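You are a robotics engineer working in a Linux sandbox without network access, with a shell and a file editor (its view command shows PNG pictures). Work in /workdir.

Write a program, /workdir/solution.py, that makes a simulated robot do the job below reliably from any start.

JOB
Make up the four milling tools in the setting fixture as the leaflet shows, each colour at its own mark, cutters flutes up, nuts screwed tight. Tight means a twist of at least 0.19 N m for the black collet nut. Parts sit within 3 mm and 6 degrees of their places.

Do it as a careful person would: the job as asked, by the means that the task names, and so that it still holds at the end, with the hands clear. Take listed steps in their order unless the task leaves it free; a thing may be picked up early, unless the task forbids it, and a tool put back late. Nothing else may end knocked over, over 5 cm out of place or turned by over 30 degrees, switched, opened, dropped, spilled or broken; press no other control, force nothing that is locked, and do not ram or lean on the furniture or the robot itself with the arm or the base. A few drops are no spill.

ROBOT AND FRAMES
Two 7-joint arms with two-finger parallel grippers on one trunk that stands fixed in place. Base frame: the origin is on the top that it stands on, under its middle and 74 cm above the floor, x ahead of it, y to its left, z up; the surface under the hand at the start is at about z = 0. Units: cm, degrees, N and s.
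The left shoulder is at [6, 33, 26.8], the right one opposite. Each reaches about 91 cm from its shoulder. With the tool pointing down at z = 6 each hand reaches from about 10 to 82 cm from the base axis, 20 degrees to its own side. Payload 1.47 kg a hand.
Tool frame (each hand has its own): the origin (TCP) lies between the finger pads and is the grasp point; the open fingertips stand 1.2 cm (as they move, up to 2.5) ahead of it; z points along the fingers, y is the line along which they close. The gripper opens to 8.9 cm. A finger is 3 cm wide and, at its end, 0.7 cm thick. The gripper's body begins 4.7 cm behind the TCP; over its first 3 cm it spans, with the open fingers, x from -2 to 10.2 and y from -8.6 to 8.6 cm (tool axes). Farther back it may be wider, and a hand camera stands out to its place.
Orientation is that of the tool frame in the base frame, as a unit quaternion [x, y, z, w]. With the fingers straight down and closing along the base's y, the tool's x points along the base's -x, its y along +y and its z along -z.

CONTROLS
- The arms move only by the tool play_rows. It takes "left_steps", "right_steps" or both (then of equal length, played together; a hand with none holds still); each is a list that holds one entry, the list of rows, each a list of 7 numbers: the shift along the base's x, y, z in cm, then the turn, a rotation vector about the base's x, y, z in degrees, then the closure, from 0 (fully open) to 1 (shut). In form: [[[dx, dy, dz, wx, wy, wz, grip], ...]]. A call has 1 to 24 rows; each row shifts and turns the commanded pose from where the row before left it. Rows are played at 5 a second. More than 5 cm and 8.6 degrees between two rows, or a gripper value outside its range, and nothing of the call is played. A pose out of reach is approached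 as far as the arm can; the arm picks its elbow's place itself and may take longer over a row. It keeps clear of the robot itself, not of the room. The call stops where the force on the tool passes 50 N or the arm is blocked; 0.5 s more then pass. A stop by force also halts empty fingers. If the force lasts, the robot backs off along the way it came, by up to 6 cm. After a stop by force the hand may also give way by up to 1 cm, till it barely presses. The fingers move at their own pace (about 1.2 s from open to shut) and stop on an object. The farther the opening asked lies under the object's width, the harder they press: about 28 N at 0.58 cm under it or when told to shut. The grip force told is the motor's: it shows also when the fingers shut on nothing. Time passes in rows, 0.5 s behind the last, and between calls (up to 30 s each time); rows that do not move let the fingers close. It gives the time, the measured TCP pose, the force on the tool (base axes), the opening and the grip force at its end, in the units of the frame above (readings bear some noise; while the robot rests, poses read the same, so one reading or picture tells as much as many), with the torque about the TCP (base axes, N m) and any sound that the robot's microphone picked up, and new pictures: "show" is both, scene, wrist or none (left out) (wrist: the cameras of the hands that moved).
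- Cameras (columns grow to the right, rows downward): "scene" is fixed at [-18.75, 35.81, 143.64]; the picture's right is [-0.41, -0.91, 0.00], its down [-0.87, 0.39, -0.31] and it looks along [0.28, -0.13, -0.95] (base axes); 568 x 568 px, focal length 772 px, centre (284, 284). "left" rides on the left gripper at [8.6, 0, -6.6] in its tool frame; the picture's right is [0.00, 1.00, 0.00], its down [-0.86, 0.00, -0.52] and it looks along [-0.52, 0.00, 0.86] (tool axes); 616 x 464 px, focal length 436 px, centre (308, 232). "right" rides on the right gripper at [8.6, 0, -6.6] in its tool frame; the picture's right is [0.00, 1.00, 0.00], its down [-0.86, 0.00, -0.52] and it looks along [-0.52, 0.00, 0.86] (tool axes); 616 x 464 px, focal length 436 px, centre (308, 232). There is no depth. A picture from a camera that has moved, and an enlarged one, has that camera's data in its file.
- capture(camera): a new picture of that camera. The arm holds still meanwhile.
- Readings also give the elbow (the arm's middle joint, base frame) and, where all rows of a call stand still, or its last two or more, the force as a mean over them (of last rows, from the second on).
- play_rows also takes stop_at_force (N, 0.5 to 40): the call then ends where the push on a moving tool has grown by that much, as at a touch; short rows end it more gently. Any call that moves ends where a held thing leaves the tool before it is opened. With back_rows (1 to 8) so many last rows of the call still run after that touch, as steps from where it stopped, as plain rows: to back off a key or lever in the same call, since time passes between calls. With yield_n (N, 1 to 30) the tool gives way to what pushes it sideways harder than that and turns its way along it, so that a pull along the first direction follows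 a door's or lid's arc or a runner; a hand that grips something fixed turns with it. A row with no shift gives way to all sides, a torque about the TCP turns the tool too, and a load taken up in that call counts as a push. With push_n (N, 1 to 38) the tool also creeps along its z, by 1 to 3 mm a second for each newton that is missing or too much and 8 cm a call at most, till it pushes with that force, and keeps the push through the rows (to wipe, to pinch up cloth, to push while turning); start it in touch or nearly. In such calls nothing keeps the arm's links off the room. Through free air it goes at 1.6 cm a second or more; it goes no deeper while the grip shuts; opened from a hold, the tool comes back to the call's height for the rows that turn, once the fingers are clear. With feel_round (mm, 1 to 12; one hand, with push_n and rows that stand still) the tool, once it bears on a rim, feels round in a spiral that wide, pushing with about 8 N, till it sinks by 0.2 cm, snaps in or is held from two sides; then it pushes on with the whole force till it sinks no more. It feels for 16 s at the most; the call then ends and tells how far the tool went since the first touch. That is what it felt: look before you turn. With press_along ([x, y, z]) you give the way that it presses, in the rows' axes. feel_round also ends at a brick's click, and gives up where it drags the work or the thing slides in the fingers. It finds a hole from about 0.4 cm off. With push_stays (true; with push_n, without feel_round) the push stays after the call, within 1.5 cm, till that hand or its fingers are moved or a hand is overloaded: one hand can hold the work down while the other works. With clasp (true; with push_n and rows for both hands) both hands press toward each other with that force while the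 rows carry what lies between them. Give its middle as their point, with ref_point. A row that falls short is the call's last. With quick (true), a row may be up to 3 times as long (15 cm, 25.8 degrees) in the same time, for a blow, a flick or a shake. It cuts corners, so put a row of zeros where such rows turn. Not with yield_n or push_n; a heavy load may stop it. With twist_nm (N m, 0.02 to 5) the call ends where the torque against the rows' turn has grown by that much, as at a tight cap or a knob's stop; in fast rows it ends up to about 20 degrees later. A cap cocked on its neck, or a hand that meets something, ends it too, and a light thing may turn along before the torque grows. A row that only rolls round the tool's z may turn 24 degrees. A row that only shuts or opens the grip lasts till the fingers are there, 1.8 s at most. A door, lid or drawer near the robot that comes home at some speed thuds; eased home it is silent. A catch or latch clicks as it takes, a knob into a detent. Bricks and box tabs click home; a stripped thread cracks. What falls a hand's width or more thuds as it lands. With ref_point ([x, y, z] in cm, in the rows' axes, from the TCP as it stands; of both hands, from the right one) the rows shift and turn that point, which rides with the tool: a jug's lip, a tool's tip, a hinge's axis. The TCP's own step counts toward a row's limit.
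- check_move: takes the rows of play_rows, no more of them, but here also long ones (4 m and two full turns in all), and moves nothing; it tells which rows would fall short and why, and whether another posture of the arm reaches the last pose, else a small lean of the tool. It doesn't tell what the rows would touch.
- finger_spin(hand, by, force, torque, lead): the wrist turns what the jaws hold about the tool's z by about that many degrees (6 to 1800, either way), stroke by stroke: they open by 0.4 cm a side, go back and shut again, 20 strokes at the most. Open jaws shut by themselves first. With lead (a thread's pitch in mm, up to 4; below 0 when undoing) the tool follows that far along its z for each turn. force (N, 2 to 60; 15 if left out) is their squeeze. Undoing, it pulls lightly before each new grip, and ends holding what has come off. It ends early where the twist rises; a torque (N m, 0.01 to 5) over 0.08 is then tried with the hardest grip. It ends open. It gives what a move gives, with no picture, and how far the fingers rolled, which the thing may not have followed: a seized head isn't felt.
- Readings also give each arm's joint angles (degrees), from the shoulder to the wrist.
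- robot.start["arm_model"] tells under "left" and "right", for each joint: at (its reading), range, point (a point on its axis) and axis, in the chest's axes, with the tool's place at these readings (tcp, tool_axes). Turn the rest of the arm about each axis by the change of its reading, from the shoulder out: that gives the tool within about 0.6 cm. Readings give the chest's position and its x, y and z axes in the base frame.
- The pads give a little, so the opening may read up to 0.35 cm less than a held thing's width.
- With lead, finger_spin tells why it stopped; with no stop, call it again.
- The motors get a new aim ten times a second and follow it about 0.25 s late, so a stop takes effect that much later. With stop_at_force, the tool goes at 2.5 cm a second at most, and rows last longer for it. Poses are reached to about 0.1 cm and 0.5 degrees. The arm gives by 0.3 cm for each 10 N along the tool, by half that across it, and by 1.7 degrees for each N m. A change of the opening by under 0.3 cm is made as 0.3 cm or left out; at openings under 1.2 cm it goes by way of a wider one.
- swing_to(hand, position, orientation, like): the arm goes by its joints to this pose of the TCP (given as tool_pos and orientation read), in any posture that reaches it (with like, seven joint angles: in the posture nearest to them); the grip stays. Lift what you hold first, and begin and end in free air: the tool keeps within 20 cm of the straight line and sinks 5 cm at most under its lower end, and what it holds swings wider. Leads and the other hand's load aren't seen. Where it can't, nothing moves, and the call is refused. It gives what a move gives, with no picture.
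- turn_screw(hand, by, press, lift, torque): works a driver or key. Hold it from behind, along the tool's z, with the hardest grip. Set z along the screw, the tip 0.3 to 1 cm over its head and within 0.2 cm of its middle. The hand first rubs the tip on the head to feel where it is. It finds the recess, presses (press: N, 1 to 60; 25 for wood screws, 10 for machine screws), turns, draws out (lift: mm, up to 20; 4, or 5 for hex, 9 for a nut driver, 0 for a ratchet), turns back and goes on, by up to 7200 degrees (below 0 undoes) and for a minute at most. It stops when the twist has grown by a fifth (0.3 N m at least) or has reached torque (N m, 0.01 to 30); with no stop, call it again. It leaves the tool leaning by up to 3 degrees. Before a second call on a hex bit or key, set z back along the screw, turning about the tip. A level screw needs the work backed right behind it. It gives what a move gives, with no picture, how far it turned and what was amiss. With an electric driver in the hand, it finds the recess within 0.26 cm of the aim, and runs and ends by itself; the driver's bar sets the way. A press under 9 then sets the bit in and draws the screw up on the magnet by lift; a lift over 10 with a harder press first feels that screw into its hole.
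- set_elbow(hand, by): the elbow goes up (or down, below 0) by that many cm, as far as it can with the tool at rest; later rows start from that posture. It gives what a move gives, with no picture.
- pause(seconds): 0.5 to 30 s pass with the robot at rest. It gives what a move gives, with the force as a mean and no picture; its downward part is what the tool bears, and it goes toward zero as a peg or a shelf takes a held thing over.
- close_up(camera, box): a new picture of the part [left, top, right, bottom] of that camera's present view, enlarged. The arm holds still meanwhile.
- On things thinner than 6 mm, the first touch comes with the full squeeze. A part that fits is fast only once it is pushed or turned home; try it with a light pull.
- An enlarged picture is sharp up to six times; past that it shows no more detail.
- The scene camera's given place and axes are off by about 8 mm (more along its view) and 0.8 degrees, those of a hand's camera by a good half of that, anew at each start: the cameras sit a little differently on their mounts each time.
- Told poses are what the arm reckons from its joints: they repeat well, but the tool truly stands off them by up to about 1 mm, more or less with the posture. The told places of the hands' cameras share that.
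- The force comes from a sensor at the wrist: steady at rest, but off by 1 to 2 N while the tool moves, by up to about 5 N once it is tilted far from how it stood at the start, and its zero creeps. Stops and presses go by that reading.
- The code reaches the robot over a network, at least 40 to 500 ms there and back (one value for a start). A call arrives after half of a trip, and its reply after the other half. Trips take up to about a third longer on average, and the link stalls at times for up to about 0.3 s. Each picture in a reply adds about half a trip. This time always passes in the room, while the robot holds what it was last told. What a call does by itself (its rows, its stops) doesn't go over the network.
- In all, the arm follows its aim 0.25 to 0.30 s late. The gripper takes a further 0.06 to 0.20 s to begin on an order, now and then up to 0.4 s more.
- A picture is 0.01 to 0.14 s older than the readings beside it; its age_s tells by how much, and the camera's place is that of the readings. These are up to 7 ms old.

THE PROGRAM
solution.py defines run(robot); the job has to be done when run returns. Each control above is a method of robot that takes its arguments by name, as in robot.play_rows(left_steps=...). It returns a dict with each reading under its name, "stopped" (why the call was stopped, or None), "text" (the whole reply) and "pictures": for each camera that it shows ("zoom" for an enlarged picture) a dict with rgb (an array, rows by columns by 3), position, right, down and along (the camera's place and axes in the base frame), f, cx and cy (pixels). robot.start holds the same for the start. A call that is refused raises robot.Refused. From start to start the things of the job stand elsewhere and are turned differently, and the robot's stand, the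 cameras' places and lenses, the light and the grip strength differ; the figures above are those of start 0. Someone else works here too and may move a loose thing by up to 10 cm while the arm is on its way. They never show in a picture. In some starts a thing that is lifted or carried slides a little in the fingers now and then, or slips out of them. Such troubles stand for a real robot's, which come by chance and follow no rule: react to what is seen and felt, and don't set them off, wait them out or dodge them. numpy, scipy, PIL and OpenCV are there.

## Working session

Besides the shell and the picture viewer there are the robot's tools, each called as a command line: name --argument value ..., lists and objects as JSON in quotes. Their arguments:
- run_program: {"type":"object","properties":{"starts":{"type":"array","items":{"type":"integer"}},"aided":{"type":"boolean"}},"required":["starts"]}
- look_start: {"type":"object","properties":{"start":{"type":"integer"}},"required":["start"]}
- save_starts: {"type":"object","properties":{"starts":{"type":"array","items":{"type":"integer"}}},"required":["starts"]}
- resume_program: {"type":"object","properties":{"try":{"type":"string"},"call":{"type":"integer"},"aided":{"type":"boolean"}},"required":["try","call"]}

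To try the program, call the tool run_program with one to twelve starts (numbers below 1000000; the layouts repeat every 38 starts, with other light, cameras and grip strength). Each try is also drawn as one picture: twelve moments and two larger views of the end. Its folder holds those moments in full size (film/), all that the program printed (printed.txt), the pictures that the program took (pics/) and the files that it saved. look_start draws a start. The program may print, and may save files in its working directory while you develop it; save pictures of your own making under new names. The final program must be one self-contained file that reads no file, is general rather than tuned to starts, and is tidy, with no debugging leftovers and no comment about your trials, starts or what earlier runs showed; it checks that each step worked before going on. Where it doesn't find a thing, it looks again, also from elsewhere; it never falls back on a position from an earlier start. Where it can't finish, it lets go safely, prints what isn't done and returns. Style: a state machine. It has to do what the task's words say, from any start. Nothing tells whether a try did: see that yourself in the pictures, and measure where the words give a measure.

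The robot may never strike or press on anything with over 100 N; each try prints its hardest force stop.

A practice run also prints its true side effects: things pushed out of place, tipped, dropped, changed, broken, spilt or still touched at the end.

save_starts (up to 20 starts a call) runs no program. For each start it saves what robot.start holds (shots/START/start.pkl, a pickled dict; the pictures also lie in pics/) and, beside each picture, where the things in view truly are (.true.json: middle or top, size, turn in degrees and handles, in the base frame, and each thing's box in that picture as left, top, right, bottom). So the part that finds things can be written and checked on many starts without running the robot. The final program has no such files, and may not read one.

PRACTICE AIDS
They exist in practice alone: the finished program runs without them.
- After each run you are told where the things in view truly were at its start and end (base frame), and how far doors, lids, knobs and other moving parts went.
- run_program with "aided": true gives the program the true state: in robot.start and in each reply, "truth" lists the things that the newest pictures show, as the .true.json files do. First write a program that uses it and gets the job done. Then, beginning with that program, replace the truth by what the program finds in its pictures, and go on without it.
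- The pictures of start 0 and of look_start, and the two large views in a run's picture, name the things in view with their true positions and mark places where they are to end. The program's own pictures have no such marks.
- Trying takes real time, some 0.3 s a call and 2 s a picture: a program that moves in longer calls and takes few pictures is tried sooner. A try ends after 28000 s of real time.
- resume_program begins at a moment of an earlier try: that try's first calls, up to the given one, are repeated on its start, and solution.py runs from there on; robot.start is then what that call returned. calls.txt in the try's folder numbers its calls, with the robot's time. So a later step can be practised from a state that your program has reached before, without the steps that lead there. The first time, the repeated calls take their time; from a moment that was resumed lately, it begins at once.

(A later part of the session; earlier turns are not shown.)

run_program --starts '[163,165,168,172,183,222,228,231,234,240]' --aided true

```text
start 163: the program ran to its end; ended at 1390 s after 917 calls; force stops 0; side effects: none; picture: runs/035_start163/film.png
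truly, at the start (base frame, cm): red tool holder middle [45.3, 31.6, 6.8], turned -97.0 degrees; red collet middle [32.2, -38.4, 2.3], turned -80.0 degrees; red milling cutter middle [43.8, -39.1, 4.8], turned -84.0 degrees; yellow tool holder middle [37.7, 36.4, 6.8], turned -162.0 degrees; yellow collet middle [34.1, -49.1, 2.3], turned -80.0 degrees; yellow milling cutter middle [42.7, -28.4, 4.8], turned -84.0 degrees; green tool holder middle [40.6, 24.0, 6.8], turned -52.0 degrees; green collet middle [31.2, -33.1, 2.3], turned -80.0 degrees; green milling cutter middle [43.2, -33.8, 4.8], turned -84.0 degrees; blue tool holder middle [32.9, 28.7, 6.8], turned -112.0 degrees; blue collet middle [33.1, -43.7, 2.3], turned -80.0 degrees; blue milling cutter middle [42.1, -23.0, 4.8], turned -84.0 degrees; black collet nut middle [15.9, -18.1, 1.3], turned 118.0 degrees; black collet nut middle [15.8, -31.7, 1.3], turned 94.0 degrees; black collet nut middle [17.5, -38.6, 1.3], turned 73.0 degrees; holder stand middle [39.1, 30.2, 3.9], turned -122.0 degrees
truly, at the end (base frame, cm): green tool holder middle [29.0, -9.5, 6.8], turned -91.0 degrees; green milling cutter middle [29.0, -9.4, 14.6], turned -39.0 degrees; blue tool holder middle [29.0, -18.5, 6.8], turned 90.0 degrees; blue collet middle [29.0, -18.5, 12.3], turned -18.0 degrees; blue milling cutter middle [29.0, -18.5, 14.6], turned -70.0 degrees; black collet nut middle [15.8, -31.7, 1.3], turned 94.0 degrees; black collet nut middle [29.0, -9.5, 13.0], turned 166.0 degrees
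approach: no hand can take the black nut to its place
approach: stopped in row 12 (right hand): the arm was blocked (arm near the robot's body); the commanded pose is now the measured one
approach: no hand can take the black nut to its place
approach: no hand can take the black nut to its place
Not done: blue nut not fitted, blue nut not tight
REAL 2057 CPU 120

start 165: the program ran to its end; ended at 2293 s after 1038 calls; force stops 0; side effects: none; picture: runs/035_start165/film.png
truly, at the start (base frame, cm): red tool holder middle [25.3, 21.4, 6.8], turned -47.0 degrees; red collet middle [31.4, -51.3, 2.3], turned -82.0 degrees; red milling cutter middle [43.2, -62.8, 4.8], turned -94.0 degrees; yellow tool holder middle [16.7, 18.6, 6.8], turned -112.0 degrees; yellow collet middle [32.9, -62.0, 2.3], turned -82.0 degrees; yellow milling cutter middle [44.0, -52.0, 4.8], turned -94.0 degrees; green tool holder middle [28.1, 12.8, 6.8], turned -2.0 degrees; green collet middle [30.7, -45.9, 2.3], turned -82.0 degrees; green milling cutter middle [43.6, -57.4, 4.8], turned -94.0 degrees; blue tool holder middle [19.5, 10.1, 6.8], turned -62.0 degrees; blue collet middle [32.2, -56.6, 2.3], turned -82.0 degrees; blue milling cutter middle [44.4, -46.6, 4.8], turned -94.0 degrees; black collet nut middle [20.1, -29.2, 1.3], turned 111.0 degrees; black collet nut middle [17.2, -46.2, 1.3], turned 59.0 degrees; black collet nut middle [14.7, -53.8, 1.3], turned 96.0 degrees; black collet nut middle [15.6, -60.9, 1.3], turned 66.0 degrees
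truly, at the end (base frame, cm): red tool holder middle [29.0, -1.5, 6.8], turned -91.0 degrees; red collet middle [29.0, -1.6, 12.3], turned 6.0 degrees; yellow tool holder middle [29.0, -10.5, 6.8], turned -91.0 degrees; yellow collet middle [29.0, -10.5, 12.3], turned 4.0 degrees; yellow milling cutter middle [29.0, -10.6, 14.6], turned -21.0 degrees; green tool holder middle [29.0, -19.5, 6.8], turned -91.0 degrees; green milling cutter middle [29.0, -19.5, 14.6], turned -36.0 degrees; blue tool holder middle [29.0, -28.5, 6.8], turned -90.0 degrees; blue collet middle [29.0, -28.6, 12.3], turned -23.0 degrees; blue milling cutter middle [29.0, -28.6, 14.6], turned -64.0 degrees; black collet nut middle [20.2, -29.5, 1.3], turned 117.0 degrees; black collet nut middle [29.0, -1.5, 13.0], turned 166.0 degrees; black collet nut middle [29.0, -10.5, 13.0], turned -157.0 degrees; black collet nut middle [29.0, -19.5, 13.0], turned 170.0 degrees; collet block middle [31.8, -53.9, 0.9], turned -82.0 degrees; cutter block middle [43.8, -54.7, 1.4], turned -94.0 degrees
carry: it found no way there; nothing moved
carry: it found no way there; nothing moved
carry: it found no way there; nothing moved
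carry: it found no way there; nothing moved
Not done: blue nut not fitted, blue nut not tight
REAL 3219 CPU 738

start 168: the program ran to its end; ended at 912 s after 408 calls; force stops 0; side effects: none; picture: runs/035_start168/film.png
truly, at the start (base frame, cm): red tool holder middle [26.8, 23.5, 6.8], turned -49.0 degrees; red collet middle [33.9, -46.8, 2.3], turned -88.0 degrees; red milling cutter middle [46.6, -57.3, 4.8], turned -77.0 degrees; yellow tool holder middle [18.1, 21.1, 6.8], turned -114.0 degrees; yellow collet middle [34.3, -57.6, 2.3], turned -88.0 degrees; yellow milling cutter middle [44.2, -46.8, 4.8], turned -77.0 degrees; green tool holder middle [29.2, 14.8, 6.8], turned -4.0 degrees; green collet middle [33.7, -41.4, 2.3], turned -88.0 degrees; green milling cutter middle [45.4, -52.1, 4.8], turned -77.0 degrees; blue tool holder middle [20.6, 12.4, 6.8], turned -64.0 degrees; blue collet middle [34.1, -52.2, 2.3], turned -88.0 degrees; blue milling cutter middle [43.0, -41.6, 4.8], turned -77.0 degrees; black collet nut middle [16.9, -27.2, 1.3], turned 58.0 degrees; black collet nut middle [25.7, -42.7, 1.3], turned 98.0 degrees; black collet nut middle [22.0, -59.8, 1.3], turned 85.0 degrees; holder stand middle [23.7, 17.9, 3.9], turned -74.0 degrees
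truly, at the end (base frame, cm): red tool holder middle [29.0, -1.5, 6.8], turned -91.0 degrees; red collet middle [29.0, -1.5, 12.3], turned -15.0 degrees; red milling cutter middle [29.0, -1.5, 14.6], turned -1.0 degrees; yellow tool holder middle [29.0, -10.5, 6.8], turned -91.0 degrees; yellow collet middle [29.0, -10.6, 12.3], turned 1.0 degrees; yellow milling cutter middle [29.0, -10.6, 14.6], turned -17.0 degrees; green tool holder middle [29.0, -19.5, 6.8], turned -91.0 degrees; green milling cutter middle [29.0, -19.4, 14.6], turned -19.0 degrees; blue tool holder middle [29.0, -28.5, 6.8], turned -91.0 degrees; blue milling cutter middle [29.0, -28.5, 14.6], turned -48.0 degrees; black collet nut middle [29.0, -28.5, 13.0], turned -12.0 degrees; black collet nut middle [29.0, -10.5, 13.0], turned 162.0 degrees; black collet nut middle [29.0, -1.5, 13.0], turned 173.0 degrees; black collet nut middle [29.0, -19.5, 13.0], turned 175.0 degrees; collet block middle [34.0, -49.5, 0.9], turned -88.0 degrees; cutter block middle [44.8, -49.3, 1.4], turned -77.0 degrees
All four tools are made up.
REAL 1251 CPU 51

start 172: the program ran to its end; ended at 1614 s after 625 calls; force stops 0; side effects: none; picture: runs/035_start172/film.png
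truly, at the start (base frame, cm): red tool holder middle [40.8, 27.4, 6.8], turned -55.0 degrees; red collet middle [33.9, -46.7, 2.3], turned -91.0 degrees; yellow tool holder middle [31.9, 25.8, 6.8], turned -120.0 degrees; yellow collet middle [33.8, -57.5, 2.3], turned -91.0 degrees; yellow milling cutter middle [50.3, -48.1, 4.8], turned -61.0 degrees; green tool holder middle [42.3, 18.5, 6.8], turned -10.0 degrees; green collet middle [34.0, -41.3, 2.3], turned -91.0 degrees; blue tool holder middle [33.4, 17.0, 6.8], turned -70.0 degrees; blue collet middle [33.8, -52.1, 2.3], turned -91.0 degrees; blue milling cutter middle [47.7, -43.4, 4.8], turned -61.0 degrees; black collet nut middle [18.3, -31.9, 1.3], turned 94.0 degrees; black collet nut middle [22.2, -49.5, 1.3], turned 119.0 degrees; black collet nut middle [11.8, -57.4, 1.3], turned 99.0 degrees; holder stand middle [37.1, 22.2, 3.9], turned -80.0 degrees; leaflet middle [54.5, -13.8, 13.3], turned -98.0 degrees
truly, at the end (base frame, cm): red tool holder middle [29.0, -1.5, 6.8], turned -91.0 degrees; red collet middle [29.0, -1.5, 12.3], turned -15.0 degrees; yellow tool holder middle [29.0, -10.5, 6.8], turned -91.0 degrees; yellow collet middle [29.0, -10.4, 12.3], turned -1.0 degrees; yellow milling cutter middle [29.0, -10.5, 14.6], turned -3.0 degrees; green tool holder middle [29.0, -19.5, 6.8], turned -91.0 degrees; green collet middle [29.0, -19.5, 12.3], turned -48.0 degrees; green milling cutter middle [29.0, -19.5, 14.6], turned -2.0 degrees; blue tool holder middle [29.0, -28.5, 6.8], turned -91.0 degrees; blue collet middle [29.0, -28.5, 12.3], turned -48.0 degrees; blue milling cutter middle [29.0, -28.5, 14.6], turned -32.0 degrees; black collet nut middle [29.0, -28.5, 13.0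], turned -141.0 degrees; black collet nut middle [29.0, -10.5, 13.0], turned -169.0 degrees; black collet nut middle [29.0, -1.5, 13.0], turned -130.0 degrees; black collet nut middle [29.0, -19.5, 13.0], turned -152.0 degrees; collet block middle [33.9, -49.4, 0.9], turned -91.0 degrees
recover: stopped in row 15 (right hand): the force on the tool changed by as much as was asked; the commanded pose now lies on the row's line, as far along as tsearch: it found no way there; nothing moved
carry: it found no way there; nothing moved
release: the black nut is not seen in its place
All four tools are made up.
REAL 2102 CPU 203

start 183: the program ran to its end; ended at 1209 s after 554 calls; force stops 0; side effects: none; picture: runs/035_start183/film.png
truly, at the start (base frame, cm): red tool holder middle [40.9, 28.4, 6.8], turned -42.0 degrees; red collet middle [30.6, -51.0, 2.3], turned -88.0 degrees; red milling cutter middle [40.1, -46.4, 4.8], turned -109.0 degrees; yellow tool holder middle [32.6, 24.9, 6.8], turned -107.0 degrees; yellow collet middle [31.0, -61.8, 2.3], turned -88.0 degrees; yellow milling cutter middle [43.6, -36.1, 4.8], turned -109.0 degrees; green tool holder middle [44.4, 20.1, 6.8], turned 3.0 degrees; green collet middle [30.4, -45.6, 2.3], turned -88.0 degrees; green milling cutter middle [41.8, -41.3, 4.8], turned -109.0 degrees; blue tool holder middle [36.1, 16.6, 6.8], turned -57.0 degrees; blue collet middle [30.8, -56.4, 2.3], turned -88.0 degrees; blue milling cutter middle [45.3, -31.0, 4.8], turned -109.0 degrees; black collet nut middle [17.9, -35.2, 1.3], turned 97.0 degrees; black collet nut middle [10.8, -46.7, 1.3], turned 77.0 degrees; black collet nut middle [11.5, -54.6, 1.3], turned 82.0 degrees; black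 collet nut middle [20.1, -54.9, 1.3], turned 120.0 degrees
truly, at the end (base frame, cm): red tool holder middle [29.0, -1.5, 6.8], turned -91.0 degrees; red collet middle [29.0, -1.5, 12.3], turned -1.0 degrees; red milling cutter middle [29.0, -1.5, 14.6], turned -38.0 degrees; yellow tool holder middle [29.0, -10.5, 6.8], turned -91.0 degrees; yellow milling cutter middle [29.0, -10.5, 14.6], turned -63.0 degrees; green tool holder middle [29.0, -19.5, 6.8], turned -91.0 degrees; green collet middle [29.0, -19.5, 12.3], turned 104.0 degrees; green milling cutter middle [29.0, -19.4, 14.6], turned -65.0 degrees; blue tool holder middle [29.0, -28.5, 6.8], turned -91.0 degrees; blue collet middle [29.1, -28.5, 12.3], turned -31.0 degrees; blue milling cutter middle [29.0, -28.5, 14.6], turned -95.0 degrees; black collet nut middle [29.0, -28.5, 13.0], turned 48.0 degrees; black collet nut middle [29.0, -1.5, 13.0], turned 117.0 degrees; black collet nut middle [29.0, -19.5, 13.0], turned -175.0 degrees; black collet nut middle [29.0, -10.5, 13.0], turned -134.0 degrees; collet block middle [30.7, -53.7, 0.9], turned -88.0 degrees
grasp: the blue holder has left the fingers
carry: the green collet has left the fingers
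carry: the green collet has left the fingers
release: the green collet is not seen in its place
All four tools are made up.
REAL 1762 CPU 64

start 222: the program ran to its end; ended at 1763 s after 651 calls; force stops 0; side effects: none; picture: runs/035_start222/film.png
truly, at the start (base frame, cm): red tool holder middle [40.8, 56.9, 6.8], turned -61.0 degrees; red collet middle [30.3, -19.2, 2.3], turned -87.0 degrees; red milling cutter middle [44.4, -19.7, 4.8], turned -69.0 degrees; yellow tool holder middle [31.8, 56.3, 6.8], turned -126.0 degrees; yellow collet middle [30.9, -29.9, 2.3], turned -87.0 degrees; yellow milling cutter middle [40.6, -9.6, 4.8], turned -69.0 degrees; green tool holder middle [41.4, 47.9, 6.8], turned -16.0 degrees; green collet middle [30.0, -13.8, 2.3], turned -87.0 degrees; green milling cutter middle [42.5, -14.7, 4.8], turned -69.0 degrees; blue tool holder middle [32.4, 47.3, 6.8], turned -76.0 degrees; blue collet middle [30.6, -24.6, 2.3], turned -87.0 degrees; blue milling cutter middle [38.7, -4.6, 4.8], turned -69.0 degrees; black collet nut middle [12.9, -5.7, 1.3], turned 122.0 degrees; black collet nut middle [14.9, -15.7, 1.3], turned 95.0 degrees; black collet nut middle [12.6, -24.7, 1.3], turned 95.0 degrees; black collet nut middle [28.5, -37.4, 1.3], turned 68.0 degrees
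truly, at the end (base frame, cm): red tool holder middle [29.0, 28.5, 6.8], turned -91.0 degrees; red collet middle [29.0, 28.4, 12.3], turned -31.0 degrees; red milling cutter middle [29.0, 28.4, 14.6], turned -28.0 degrees; yellow tool holder middle [29.0, 19.5, 6.8], turned -91.0 degrees; yellow collet middle [29.0, 19.5, 12.3], turned -58.0 degrees; yellow milling cutter middle [28.9, 19.5, 14.6], turned -40.0 degrees; green tool holder middle [29.0, 10.5, 6.8], turned -91.0 degrees; green collet middle [29.0, 10.5, 12.3], turned -73.0 degrees; green milling cutter middle [29.0, 10.5, 14.6], turned -42.0 degrees; blue tool holder middle [29.0, 1.5, 6.8], turned -91.0 degrees; blue milling cutter middle [29.0, 1.5, 14.6], turned -55.0 degrees; black collet nut middle [29.0, 28.5, 13.0], turned 107.0 degrees; black collet nut middle [29.0, 19.5, 13.0], turned 137.0 degrees; black collet nut middle [29.0, 10.5, 13.0], turned 108.0 degrees; black collet nut middle [29.0, 1.5, 13.0], turned 141.0 degrees; holder stand middle [36.7, 52.5, 3.9], turned -88.0 degrees
recover: stopped in row 16 (left hand): the force on the tool changed by as much as was asked; the commanded pose now lies on the row's line, as far along as threlease: the yellow holder is not seen in its place
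carry: the yellow collet has left the fingers
carry: the blue collet has left the fingers
All four tools are made up.
REAL 2190 CPU 119

start 228: the program ran to its end; ended at 1220 s after 514 calls; force stops 0; side effects: none; picture: runs/035_start228/film.png
truly, at the start (base frame, cm): red tool holder middle [30.1, 55.5, 6.8], turned -43.0 degrees; red collet middle [33.1, -22.3, 2.3], turned -92.0 degrees; yellow tool holder middle [21.7, 52.2, 6.8], turned -108.0 degrees; yellow collet middle [32.8, -33.1, 2.3], turned -92.0 degrees; yellow milling cutter middle [42.0, -20.3, 4.8], turned -76.0 degrees; green tool holder middle [33.4, 47.1, 6.8], turned 2.0 degrees; green collet middle [33.3, -16.9, 2.3], turned -92.0 degrees; green milling cutter middle [43.3, -25.5, 4.8], turned -76.0 degrees; blue tool holder middle [25.0, 43.8, 6.8], turned -58.0 degrees; blue collet middle [33.0, -27.7, 2.3], turned -92.0 degrees; blue milling cutter middle [40.7, -15.1, 4.8], turned -76.0 degrees; black collet nut middle [17.3, -1.0, 1.3], turned 100.0 degrees; black collet nut middle [14.1, -10.2, 1.3], turned 103.0 degrees; black collet nut middle [22.0, -14.3, 1.3], turned 121.0 degrees; black collet nut middle [17.0, -28.8, 1.3], turned 58.0 degrees; leaflet middle [52.8, 22.7, 13.3], turned -99.0 degrees
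truly, at the end (base frame, cm): red tool holder middle [29.0, 28.6, 6.8], turned -91.0 degrees; red collet middle [29.0, 28.6, 12.3], turned 89.0 degrees; red milling cutter middle [29.0, 28.6, 14.6], turned -18.0 degrees; yellow tool holder middle [29.0, 19.5, 6.8], turned 89.0 degrees; yellow collet middle [29.0, 19.5, 12.3], turned -33.0 degrees; yellow milling cutter middle [29.0, 19.4, 14.6], turned -33.0 degrees; green tool holder middle [29.0, 10.5, 6.8], turned -91.0 degrees; green collet middle [29.0, 10.6, 12.3], turned -60.0 degrees; green milling cutter middle [29.1, 10.6, 14.6], turned -31.0 degrees; blue tool holder middle [29.0, 1.6, 6.8], turned -91.0 degrees; blue collet middle [29.0, 1.6, 12.3], turned -78.0 degrees; blue milling cutter middle [29.0, 1.5, 14.6], turned -77.0 degrees; black collet nut middle [29.0, 28.6, 13.0], turned -173.0 degrees; black collet nut middle [29.0, 19.5, 13.0], turned 142.0 degrees; black collet nut middle [29.0, 10.5, 13.0], turned 140.0 degrees; black collet nut middle [29.0, 1.6, 13.0], turned 1.0 degrees
carry: the red collet has left the fingers
grasp: stopped in row 11 (left hand): the force on the tool changed by as much as was asked; the commanded pose now lies on the row's line, as far along as the carry: the black nut has left the fingers
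All four tools are made up.
REAL 1613 CPU 58

start 231: the program ran to its end; ended at 939 s after 418 calls; force stops 0; side effects: none; picture: runs/035_start231/film.png
truly, at the start (base frame, cm): red tool holder middle [28.4, 38.0, 6.8], turned -47.0 degrees; red collet middle [33.3, -38.4, 2.3], turned -98.0 degrees; yellow tool holder middle [19.8, 35.3, 6.8], turned -112.0 degrees; yellow collet middle [31.7, -49.1, 2.3], turned -98.0 degrees; yellow milling cutter middle [45.1, -37.6, 4.8], turned -81.0 degrees; green tool holder middle [31.1, 29.4, 6.8], turned -2.0 degrees; green collet middle [34.1, -33.1, 2.3], turned -98.0 degrees; green milling cutter middle [45.9, -43.0, 4.8], turned -81.0 degrees; blue tool holder middle [22.5, 26.7, 6.8], turned -62.0 degrees; blue collet middle [32.5, -43.7, 2.3], turned -98.0 degrees; blue milling cutter middle [44.2, -32.3, 4.8], turned -81.0 degrees; black collet nut middle [17.6, -29.5, 1.3], turned 118.0 degrees; black collet nut middle [19.4, -38.0, 1.3], turned 93.0 degrees; black collet nut middle [18.5, -44.6, 1.3], turned 77.0 degrees; black collet nut middle [18.1, -51.4, 1.3], turned 65.0 degrees; leaflet middle [58.6, 3.5, 13.3], turned -91.0 degrees
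truly, at the end (base frame, cm): red tool holder middle [29.0, 8.5, 6.8], turned -91.0 degrees; red collet middle [29.1, 8.5, 12.3], turned -31.0 degrees; red milling cutter middle [29.1, 8.5, 14.6], turned -7.0 degrees; yellow tool holder middle [29.0, -0.5, 6.8], turned 89.0 degrees; yellow collet middle [29.0, -0.5, 12.3], turned -9.0 degrees; yellow milling cutter middle [29.0, -0.4, 14.6], turned -23.0 degrees; green tool holder middle [29.0, -9.5, 6.8], turned -91.0 degrees; green collet middle [29.0, -9.5, 12.3], turned 0.0 degrees; green milling cutter middle [29.0, -9.5, 14.6], turned -21.0 degrees; blue tool holder middle [29.0, -18.5, 6.8], turned -91.0 degrees; blue milling cutter middle [29.0, -18.4, 14.6], turned -52.0 degrees; black collet nut middle [29.0, 8.5, 13.0], turned 134.0 degrees; black collet nut middle [29.0, -0.5, 13.0], turned -169.0 degrees; black collet nut middle [29.0, -9.5, 13.0], turned 166.0 degrees; black collet nut middle [29.0, -18.5, 13.0], turned 158.0 degrees
carry: the green collet has left the fingers
All four tools are made up.
REAL 1407 CPU 33

start 234: the program ran to its end; ended at 864 s after 385 calls; force stops 0; side effects: none; picture: runs/035_start234/film.png
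truly, at the start (base frame, cm): red tool holder middle [45.6, 47.8, 6.8], turned -48.0 degrees; red collet middle [32.6, -26.0, 2.3], turned -93.0 degrees; red milling cutter middle [44.2, -39.5, 4.8], turned -97.0 degrees; yellow tool holder middle [37.0, 45.1, 6.8], turned -113.0 degrees; yellow collet middle [32.0, -36.8, 2.3], turned -93.0 degrees; yellow milling cutter middle [45.5, -28.7, 4.8], turned -97.0 degrees; green tool holder middle [48.3, 39.2, 6.8], turned -3.0 degrees; green collet middle [33.0, -20.6, 2.3], turned -93.0 degrees; green milling cutter middle [44.8, -34.1, 4.8], turned -97.0 degrees; blue tool holder middle [39.7, 36.5, 6.8], turned -63.0 degrees; blue collet middle [32.3, -31.4, 2.3], turned -93.0 degrees; blue milling cutter middle [46.1, -23.4, 4.8], turned -97.0 degrees; black collet nut middle [18.8, -10.1, 1.3], turned 115.0 degrees; black collet nut middle [25.2, -25.5, 1.3], turned 81.0 degrees; black collet nut middle [17.3, -25.1, 1.3], turned 65.0 degrees; black collet nut middle [18.1, -33.2, 1.3], turned 71.0 degrees
truly, at the end (base frame, cm): red tool holder middle [29.0, 18.5, 6.8], turned -91.0 degrees; red collet middle [29.0, 18.6, 12.3], turned -66.0 degrees; red milling cutter middle [29.0, 18.6, 14.6], turned -24.0 degrees; yellow tool holder middle [29.0, 9.6, 6.8], turned 89.0 degrees; yellow collet middle [29.0, 9.6, 12.3], turned -19.0 degrees; yellow milling cutter middle [29.0, 9.5, 14.6], turned -38.0 degrees; green tool holder middle [29.0, 0.5, 6.8], turned -91.0 degrees; green collet middle [29.0, 0.5, 12.3], turned -82.0 degrees; green milling cutter middle [29.0, 0.5, 14.6], turned -38.0 degrees; blue tool holder middle [29.0, -8.5, 6.8], turned -91.0 degrees; blue milling cutter middle [29.0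, -8.5, 14.6], turned -68.0 degrees; black collet nut middle [29.0, 18.5, 13.0], turned 177.0 degrees; black collet nut middle [29.0, 9.6, 13.0], turned 86.0 degrees; black collet nut middle [29.0, 0.5, 13.0], turned 96.0 degrees; black collet nut middle [29.0, -8.5, 13.0], turned 85.0 degrees; holder stand middle [42.7, 42.1, 3.9], turned -73.0 degrees
All four tools are made up.
REAL 1199 CPU 24

start 240: the program ran to its end; ended at 994 s after 380 calls; force stops 0; side effects: none; picture: runs/035_start240/film.png
truly, at the start (base frame, cm): red tool holder middle [25.6, 55.3, 6.8], turned -33.0 degrees; red milling cutter middle [45.0, -19.3, 4.8], turned -81.0 degrees; yellow tool holder middle [18.0, 50.6, 6.8], turned -98.0 degrees; yellow milling cutter middle [43.4, -8.6, 4.8], turned -81.0 degrees; green tool holder middle [30.4, 47.7, 6.8], turned 12.0 degrees; green milling cutter middle [44.2, -14.0, 4.8], turned -81.0 degrees; blue tool holder middle [22.7, 42.9, 6.8], turned -48.0 degrees; blue milling cutter middle [42.5, -3.3, 4.8], turned -81.0 degrees; black collet nut middle [11.2, -7.5, 1.3], turned 64.0 degrees; black collet nut middle [20.1, -8.4, 1.3], turned 63.0 degrees; black collet nut middle [11.3, -20.4, 1.3], turned 80.0 degrees; black collet nut middle [16.7, -27.2, 1.3], turned 104.0 degrees; leaflet middle [60.1, 14.0, 13.3], turned -90.0 degrees; cutter block middle [43.8, -11.3, 1.4], turned -81.0 degrees; holder stand middle [24.2, 49.1, 3.9], turned -58.0 degrees
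truly, at the end (base frame, cm): red tool holder middle [29.0, 28.5, 6.8], turned -91.0 degrees; red collet middle [28.9, 28.5, 12.3], turned -61.0 degrees; red milling cutter middle [28.9, 28.5, 14.6], turned -35.0 degrees; yellow tool holder middle [29.0, 19.5, 6.8], turned 89.0 degrees; yellow collet middle [29.0, 19.6, 12.3], turned -57.0 degrees; yellow milling cutter middle [28.9, 19.6, 14.6], turned -68.0 degrees; green tool holder middle [29.0, 10.5, 6.8], turned -91.0 degrees; green milling cutter middle [29.0, 10.6, 14.6], turned -52.0 degrees; blue tool holder middle [29.0, 1.6, 6.8], turned -91.0 degrees; blue milling cutter middle [29.0, 1.6, 14.6], turned -68.0 degrees; black collet nut middle [29.0, 19.5, 13.0], turned 47.0 degrees; black collet nut middle [29.0, 28.5, 13.0], turned 128.0 degrees; black collet nut middle [29.0, 10.5, 13.0], turned 42.0 degrees; black collet nut middle [29.0, 1.6, 13.0], turned 21.0 degrees; holder stand middle [24.1, 49.1, 3.9], turned -58.0 degrees
All four tools are made up.
REAL 1457 CPU 24
```

```bash
cd /workdir/tmp && python3 sm.py '035*' 420
```

```text
== 035_start163
#353 bnut #504 !approach: no hand can take to its place R6 h1.3 w4.2 p-30>-30 #518 !approach: the arm was blocked (arm near th #715 !approach: no hand can take to its place #913 !approach: no hand can take to its place
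#917; swings; 71; #518 blocked; Not done: blue nut not fitted, blue nut not tight
== 035_start165
#53 yhol i pr0.1
#330 bnut #352 !carry: it found no way there; nothing move R17 h1.7 w4.2 p-10b14>lay #404 !carry: it found no way there; nothing move R18 h1.7 w4.2 p-10b14>lay #468 !carry: it found no way there; nothing move R21 h1.9 w4.2 p15b7>lay #507 !grasp: the force on the tool changed by as #510 !recover: did not get there R21 h1.9 w4.2 p15b7>lay #566 !grasp: the force on the tool changed by as #569 !recover: did not get there R17 h1.7 
#1038; swings; 116; #352 REFUSED swing_to it found no way there; nothing moved; #404 REFUSED swing_to it found no way there; nothing moved; #468 REFUSED swing_to it found no way there; nothing moved; #659 REFUSED swing_to it found no way there; nothing moved; #741 REFUSED swing_to it found no way there; nothing moved; #824 REFUSED swing_to it found no way there; nothing moved; #919 REFUSED swing_to it found no way there; nothing moved; #1029 REFUSED swing_to it found no way there; nothing moved
== 035_start168
#69 ghol i pr0.7
#408; swings; 6
== 035_start172
#85 bhol i pr0.9
#107 rcol i pr0.1
#217 rnut i pr0.1
#352 bnut #367 !carry: it found no way there; nothing move R21 h1.3 w4.2 p-10>lay #393 !carry: has left the fingers R25 h1.3 w4.5 p40b-7>lay #443 !carry: it found no way there; nothing move #447 !recover: the force on the tool changed by  #451 !search: it found no way there; nothing mov R25 h1.3 w4.2 p60>lay #510 !carry: it found no way there; nothing move R19 h1.3 w4.5 p50b-7>lay R5 h1.3 w4.2 p10>-80 i pr0.8 #583 !release: is
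#625; swings; 23; #367 REFUSED swing_to it found no way there; nothing moved; #443 REFUSED swing_to it found no way there; nothing moved; #451 REFUSED swing_to it found no way there; nothing moved; #510 REFUSED swing_to it found no way there; nothing moved
== 035_start183
#87 bhol #98 !grasp: has left the fingers (36,17,7 t0) L0 h9.5 w3.6 p0>-0 pr-0.0
#159 gcol #167 !carry: has left the fingers (29,-47,3 t82) R6 h3.3 w2.5 p24>-60 #195 !carry: has left the fingers (27,-54,1 t82) R17 h3.3 w6.9 p-0>lay R8 h3.3 w2.5 p-34>50 i pr1.0 #264 !release: is not seen in its place (29,-20,12 t0)
#337 rnut i pr0.1
#554; swings; 8
== 035_start222
#56 yhol #64 !carry: has left the fingers (22,38,2 t90) L18 h5.2 w2.8 p10b25>lay #82 !grasp: the force on the tool changed by as (23,38,2 t90) L18 h7.9 w5.9 p0b-14>lay #104 !carry: it found no way there; nothing move (23,37,33 t90) L20 h10.6 w4.5 p-30b-14>lay #126 !carry: has left the fingers (22,40,2 t90) L17 h10.6 w4.5 p-30>lay #146 !carry: the force on the tool changed by as (14,54,6 t12) #150 !recover: the force on the to
#292 ycol #301 !carry: has left the fingers (31,-30,3 t51) L3 h3.3 w2.5 p22>-30 i pr0.4
#358 bcol #368 !carry: has left the fingers (31,-24,2 t0) L0 h2.7 w2.5 p0>0 pr0.0
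#404 rcut i pr-0.1
#651; swings; 8; #104 REFUSED swing_to it found no way there; nothing moved
== 035_start228
#94 rcol #104 !carry: has left the fingers (38,12,1 t82) L18 h3.3 w2.5 p23>-60 #136 !grasp: the force on the tool changed by as (38,12,1 t82) L20 h3.3 w2.6 p10b14>lay L7 h3.3 w2.5 p3>-80 i pr0.5
#299 rnut #307 !carry: has left the fingers L0 h1.3 w4.2 p0>-0 pr0.0
#416 gnut i pr0.6
#514; swings; 5
== 035_start231
#128 gcol #136 !carry: has left the fingers (34,-33,3 t54) R3 h3.3 w2.5 p5>-50 i pr0.8
#418; swings; 3
== 035_start234
#385; swings; 4
== 035_start240
#380; swings; 2
```

```bash
cd /workdir/tmp && cat lg.sh; grep -n "^  #33[0-9] \|^  #3[45][0-9] \|^  #36[0-5] " ../runs/035_start165/log.txt | cut -c1-230; sed -n '/#330 /,/#365 /p' ../runs/035_start165/log.txt | grep -v '^  #' | cut -c1-200
```

```text
#!/bin/bash
# lg.sh run from-pattern nth count
f=$(ls -d /workdir/runs/$1 | tail -1)/log.txt
n=$(grep -n "$2" $f | sed -n "${3:-1}p" | cut -d: -f1)
sed -n "$((n-${5:-0})),$((n+${4:-30}))p" $f | sed 's/stopped in row \([0-9]*\) ([a-z]* hand): the force on the tool changed by as much.*/FORCE@\1/; s/stopped in row \([0-9]*\) ([a-z]* hand): the torque grew.*/TWIST@\1/' | sed "s# head pan, tilt: [[][-0-9., ]*[]]##" | if [ -z "$J" ]; then sed 's/ j [-0-9,]*//'; else cat; fi | cut -c1-${W:-260}
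535:  #330 7 r 738.5 28.9,-19.51,24.11 yp -57.1,0.1 F -0.1,-0.1,-0.1 Tz -0.01 w 6.12 0.1 j 8,-45,18,150,13,74,74
539:  #331 16 r 772.3 24.97,-65.88,38.05 yp -29.7,-0.2 F 0.2,0,0 Tz 0.0 w 5.39 0.1 j 8,-32,-48,109,-23,94,-8
540:  #332 1 r 773.1 24.98,-65.87,38.05 yp -29.8,-0.1 F 0.2,0,0.1 Tz -0.01 w 5.39 0.1 j 8,-32,-48,109,-23,94,-7
541:  #333 swing_to r 775.2 25.03,-65.94,38.05 yp -29.9,-0.1 F 0.2,0,0 Tz -0.01 w 5.39 0.1 j -59,-18,-1,110,-0,88,-30
542:  #334 check_move  every row is in reach
543:  #335 swing_to r 782.3 19.21,-28.33,33.97 yp 157.4,-4.9 F 0.2,0.7,0.1 Tz -0.01 w 5.39 0.1 j 73,-34,-19,131,163,-94,81
544:  #336 check_move  right hand would fall short: row 4, 5, 6, 7, 8, 9, 10, 11, 12 (row 4: the arm would meet the robot's body; short by 2.7 cm and 38.0 degrees; another posture of the arm reaches the last pose)
546:  #337 1 r 783.2 19.24,-28.31,33.97 yp 157.4,-4.9 F 0.2,0.2,0.2 Tz -0.01 w 5.39 0.0 j 73,-33,-19,131,163,-94,81
547:  #338 1 r 784.0 19.24,-28.31,33.97 yp 157.4,-4.9 F 0.2,0.3,0.1 Tz -0.02 w 5.39 0.1 j 73,-33,-19,131,163,-94,81
548:  #339 swing_to r 788.9 24.96,-65.89,38.05 yp -30.3,0.1 F 0.2,0,-0.1 Tz 0.0 w 5.39 0.0 j -58,-18,-1,110,-0,88,-30
549:  #340 1 r 789.7 25.07,-65.87,37.91 yp -29.5,-0.0 F 0,0.2,0 Tz 0.0 w 5.39 0.1 j -58,-18,-1,110,-0,88,-30
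550:  #341 check_move  every row is in reach
551:  #342 swing_to r 794.6 19.85,-29.41,33.95 yp -22.4,-10.1 F 0.3,-0.3,-0.2 Tz 0.0 w 5.39 0.0 j 82,-52,-33,131,165,-91,-100
552:  #343 check_move  every row is in reach
554:  #344 8 r 796.9 19.85,-29.4,16.03 yp -22.3,-10.1 F 0.2,-0.4,-0.1 Tz -0.01 w 5.39 0.0 j 80,-54,-50,157,151,-65,-101
555:  #345 19 r 801.3 19.87,-29.4,8.07 yp -22.9,-9.6 F 0.1,-0.3,-0.1 Tz 0.0 w 5.39 0.0 j 84,-47,-64,164,140,-49,-99
557:  #346 11 r 804.2 19.81,-29.41,4.16 yp -22.3,-10.2 F 0.2,-0.4,-0.2 Tz 0.0 w 5.39 0.0 j 91,-41,-75,166,134,-40,-98
558:  #347 1 r 805.0 19.83,-29.39,4.01 yp -22.3,-10.2 F 0.2,-0.4,0 Tz 0.0 w 5.39 0.1 j 91,-41,-76,166,134,-40,-98
559:  #348 1 r 806.9 19.84,-29.39,4.01 yp -22.3,-10.2 F 0.2,-0.3,0.2 Tz 0.0 w 4.13 27.0 j 91,-41,-76,166,134,-40,-98
560:  #349 5 r 808.5 19.82,-29.41,5.52 yp -22.3,-10.2 F 0.2,-0.5,-1.3 Tz -0.01 w 4.13 26.9 j 88,-44,-71,165,136,-44,-98
562:  #350 15 r 812.1 19.84,-29.41,34.02 yp -22.4,-10.2 F 0.2,-0.2,-1.2 Tz -0.01 w 4.13 27.5 j 82,-52,-33,131,165,-91,-100
563:  #351 1 r 812.9 19.84,-29.42,33.97 yp -22.4,-10.2 F 0.1,-0.3,-1.3 Tz -0.01 w 4.13 27.2 j 82,-53,-33,131,165,-91,-100
564:  #352 REFUSED swing_to it found no way there; nothing moved
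566:  #353 capture scene 
572:  #354 8 r 815.3 19.8,-29.32,16.04 yp -22.4,-10.2 F 0.2,-0.3,-1.2 Tz 0.0 w 4.13 27.0 j 80,-55,-50,157,151,-65,-101
573:  #355 19 r 819.7 19.79,-29.35,6.95 yp -22.9,-9.8 F 0.2,-0.4,-1.2 Tz 0.0 w 4.13 27.3 j 86,-46,-66,165,138,-47,-98
574:  #356 11 r 822.6 19.86,-29.45,3.99 yp -22.3,-9.9 F 0.2,-1,0.3 Tz 0.0 w 4.13 26.7 j 91,-41,-75,166,133,-40,-97 stopped in row 11 (right hand): the force on the tool changed by as much as was asked; the commanded pose now lies 
575:  #357 1 r 823.8 19.86,-29.35,3.99 yp -22.3,-9.9 F 0.1,-0.2,-0.1 Tz 0.0 w 6.09 0.0 j 91,-41,-75,166,133,-40,-97
576:  #358 5 r 825.4 19.83,-29.34,8.06 yp -22.3,-9.9 F 0.2,-0.4,-0.3 Tz -0.01 w 6.09 0.1 j 85,-48,-64,164,140,-50,-99
579:  #359 13 r 828.6 19.8,-29.4,34.16 yp -22.3,-9.8 F 0.3,-0.4,-0.2 Tz -0.01 w 6.09 0.0 j 83,-53,-33,130,165,-91,-99
580:  #360 1 r 829.4 19.8,-29.41,34.11 yp -22.3,-9.9 F 0.2,-0.4,-0.2 Tz -0.01 w 6.09 0.2 j 83,-53,-33,130,165,-91,-99
581:  #361 swing_to r 834.1 25.02,-65.92,38.02 yp -30.2,0.1 F 0.2,-0.1,0.1 Tz -0.01 w 6.09 0.1 j -57,-18,-2,110,-1,88,-29
582:  #362 check_move  every row is in reach
583:  #363 18 r 838.5 22.62,-25.21,22.34 yp 55.7,-0.4 F 0.1,0.1,0.1 Tz 0.0 w 8.89 0.1 j -7,-70,22,161,21,88,-56
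584:  #364 13 r 841.6 22.71,-25.19,16.99 yp 55.0,0.1 F 0,0,0.2 Tz 0.0 w 8.89 0.0 j -5,-71,27,170,26,80,-55
585:  #365 check_move  every row is in reach
 seated black nut 0.8 [ 0.04  0.01 -0.45] 0.4
 STATE CHOOSE nut green
 STATE APPROACH nut blue
 rejected right 12.9 [158.  -5.  14.] [-90.  -5.   0.] FLIP take True
 plan black nut [ 19.94 -29.16  -0.  ] 0 0.0 right cost 16.7 hold 1.9 w 4.2 [-22. -10.   7.] [-30. -10.   0.] [ 11. -59.   1.] FLIP 
 STATE GRASP nut blue
 STATE CARRY nut blue
carry: it found no way there; nothing moved
 truth black collet nut [20.1, -29.3, 31.3] 112.0 0
 truth black collet nut [29.0, -1.5, 13.0] 166.0 0
 truth black collet nut [29.0, -10.5, 13.0] -157.0 0
 truth black collet nut [29.0, -19.5, 13.0] 170.0 0
 STATE RECOVER nut blue
 STATE CHOOSE nut blue
 STATE SEARCH nut blue
```

```bash
cd /workdir/tmp && sed -n '/#352 /,/#625 /p' ../runs/035_start172/log.txt | awk '/^  #/{n=$1; next} !/STATE|rejected|leaflet/{print n,$0}' | cut -c1-200 | grep -v "truth.*29.0" ; sed -n '/#96 /,/#110 /p' ../runs/035_start222/log.txt | cut -c1-200
```

```text
#352  seated black nut 0.8 [-0.06  0.01 -0.44] 0.4
#358  plan black nut [ 18.42 -31.66  -0.  ] 0 0.0 right cost 19.5 hold 1.3 w 4.2 [-30. -10.   0.] [-30. -10.   0.] None FLIP 
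#360  locate black nut 0.79 [-0.05 -0.05  0.  ]
#361  locate black nut 0.68 [-0.05  0.05  0.  ]
#367 carry: it found no way there; nothing moved
#368  truth black collet nut [18.4, -31.8, 32.1] 94.0 0
#381  examine black nut [ 18.37 -31.69   1.35] 0 [0.83 0.74]
#385  plan black nut [ 18.37 -31.68   0.05] 0 0.0 right cost 20.8 hold 1.3 w 4.2 [-29. -10.   0.] [-90. -10.   0.] [ 11. -59.   1.] FLIP 
#387  locate black nut 0.69 [ 0.05 -0.05  0.  ]
#388  locate black nut 0.73 [-0.05  0.05  0.  ]
#393 carry: the black nut has left the fingers
#394  truth black collet nut [21.4, -24.8, 1.3] -144.0 180
#403  leads [ 18. -32.  28.] 2.0@21,-25,2 2.0@21,-25,1 2.0@21,-25,2
#419  examine black nut [ 21.37 -24.65   1.32] 180 [0.84 0.74 0.74 0.68 0.66 0.52]
#435  plan black nut [ 21.38 -24.66   2.62] 180 0.0 right cost 25.0 hold 1.3 w 4.5 [-23.  40.  -7.] [-180.  -30.    0.] [ 11. -59.   2.] FLIP ASLANT
#436  locate black nut 0.56 [-0.13 -0.04  0.  ]
#437  locate black nut 0.48 [ 0.04 -0.04  0.  ]
#443 carry: it found no way there; nothing moved
#444  truth black collet nut [16.9, -22.1, 32.1] -145.0 172
#447 recover: stopped in row 15 (right hand): the force on the tool changed by as much as was asked; the commanded pose now lies on the row's line, as far along as the tool got
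#448  truth black collet nut [21.4, -24.7, 7.5] -144.0 173
#451 search: it found no way there; nothing moved
#452  truth black collet nut [21.4, -24.7, 32.2] -144.0 173
#465  seated black nut 0.15 [ 0.05  0.04 -0.26] 0.6
#465  examine black nut [ 29.   -27.72   8.94] 17 [0.28 0.26 0.26 0.15]
#473  seated black nut 0.19 [ 0.12  0.12 -0.11] 1.1
#473  examine black nut [ 29.18 -28.92  13.95] 31 [0.4  0.3  0.21 0.2  0.19 0.1  0.1  0.05]
#484  leads [ 29. -28.  13.] 2.0@21,-21,2 2.0@21,-21,2
#497  examine black nut [ 21.42 -21.26   1.33] 180 [0.77 0.77 0.68 0.32]
#501  plan black nut [ 21.42 -21.26   2.63] 180 0.0 right cost 24.6 hold 1.3 w 4.2 [-14.  60.   0.] [-150.  -10.    0.] [ 11. -59.   2.] FLIP 
#503  locate black nut 0.53 [-0.04 -0.13  0.  ]
#504  locate black nut 0.48 [-0.13  0.04  0.  ]
#510 carry: it found no way there; nothing moved
#511  truth black collet nut [21.4, -21.4, 32.8] -148.0 180
#531  examine black nut [ 21.37 -21.37   1.33] 180 [0.77 0.76 0.7  0.28]
#539  plan black nut [ 21.38 -21.37   2.63] 180 0.0 right cost 19.4 hold 1.3 w 4.5 [-22.  50.  -7.] [-150.  -20.    0.] [ 11. -59.   2.]  ASLANT
#541  locate black nut 0.69 [-0.04 -0.13  0.  ]
#542  locate black nut 0.61 [0.04 0.04 0.  ]
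#561  examine black nut [  9.55 -59.09   2.18] 90 [0.85 0.84 0.8  0.78]
#562  plan black nut [  8.44 -59.76   2.19] 90 0.0 right cost 4.7 hold 1.3 w 4.2 [-149.   10.    0.] [-75. -80.   0.] None  
#563  locate black nut 0.8 [-0.04 -0.04  0.  ]
#564  locate black nut 0.74 [-0.04 -0.04  0.  ]
#569  firm 0.59
#576  station [-0.09  0.35 -0.  ] [0.19]
#576  station [ 0.09 -0.1   0.  ] [0.74]
#576  station [-0.09  0.35 -0.  ] [0.19]
#576  station [ 0.06 -0.09  0.  ] [0.77]
#576  held black nut [0.59 0.38 0.33] [0.6  0.56 0.53] [-0.11 -0.    0.19] 0.6 [ 28.82 -28.14  21.99] 0.7
#578  station [-0.09  0.35 -0.  ] [0.19]
#581  proud 0.76 True
#583  seated black nut 0.03 [-0.03  0.04  1.51] 1.2
#583 release: the black nut is not seen in its place
#594  seated black nut 0.8 [-0.   -0.03  0.13] 0.5
#622  tight 1076 0.34
#624  seated black nut 0.82 [ 0.01  0.04 -0.44] 0.5
  #96 check_move  every row is in reach
 plan yellow holder [28.18 39.59  2.35] 90 0.0 left cost 18.4 hold 7.9 w 5.9 [  6.   0. -14.] [-30.  -0.   0.] [ 8. 58.  2.] FLIP 
  #97 9 l 275.9 20.75,37.05,9.8 yp 5.6,-0.3 F -0.7,0,0.1 Tz 0.02 w 7.08 0.1 j 54,-53,-63,162,140,-54,-145
 locate yellow holder 0.61 [ 0.04 -0.04  0.  ]
 STATE GRASP holder yellow
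  #98 16 l 280.4 20.78,37.06,3.58 yp 5.4,0.3 F -0.7,0,0.2 Tz 0.02 w 7.08 0.1 j 62,-46,-78,166,128,-41,-141
 locate yellow holder 0.58 [-0.04 -0.04  0.  ]
  #99 1 l 281.9 20.78,37.08,3.31 yp 5.7,-0.3 F -0.5,0.1,0.1 Tz 0.01 w 7.08 0.0 j 63,-46,-80,165,128,-41,-141
  #100 1 l 284.2 20.79,37.05,3.32 yp 5.7,-0.3 F -0.3,0,0.5 Tz 0.01 w 5.15 26.3 j 63,-46,-80,165,128,-41,-141
  #101 5 l 286.1 20.82,37.05,4.87 yp 5.7,-0.4 F -0.6,-0.2,-4.4 Tz 0.01 w 5.15 26.2 j 60,-47,-75,164,132,-44,-144
 STATE CARRY holder yellow
  #102 15 l 290.1 20.76,36.99,33.96 yp 5.7,-0.2 F -0.4,-0.2,-4.5 Tz 0.02 w 5.15 26.1 j 55,-54,-34,130,164,-90,-145
  #103 1 l 291.2 20.76,36.98,33.99 yp 5.7,-0.2 F -0.4,-0.1,-4.3 Tz 0.01 w 5.15 25.9 j 55,-54,-34,130,164,-90,-145
  #104 REFUSED swing_to it found no way there; nothing moved
carry: it found no way there; nothing moved
  #105 capture scene 
 truth yellow tool holder [22.6, 37.4, 33.0] -83.0 90
 STATE RECOVER holder yellow
  #106 8 l 294.9 20.81,37.05,19.9 yp 5.7,-0.2 F -0.3,-0.2,-4.2 Tz 0.01 w 5.15 26.4 j 52,-59,-47,152,153,-71,-146
  #107 24 l 300.7 20.75,37.13,8.33 yp 5.5,0.3 F -0.5,-0.2,-4.4 Tz 0.01 w 5.15 26.5 j 55,-52,-66,163,137,-51,-144
  #108 4 l 302.5 20.78,37.07,6.41 yp 5.5,0.3 F -0.3,-0.3,-4.1 Tz 0.01 w 5.15 26.3 j 57,-50,-70,164,134,-47,-143
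  #109 12 l 306.0 20.79,37.07,3.35 yp 5.7,-0.0 F -0.6,-0.4,-3.3 Tz 0.02 w 5.15 26.1 j 62,-45,-79,165,129,-40,-142 stopped in row 12 (left hand): the force on the tool changed by as much as was asked; 
  #110 1 l 307.6 20.83,37.09,3.34 yp 5.7,-0.0 F -0.5,-0.1,0.3 Tz 0.02 w 7.13 0.1 j 62,-45,-79,165,129,-40,-142
```

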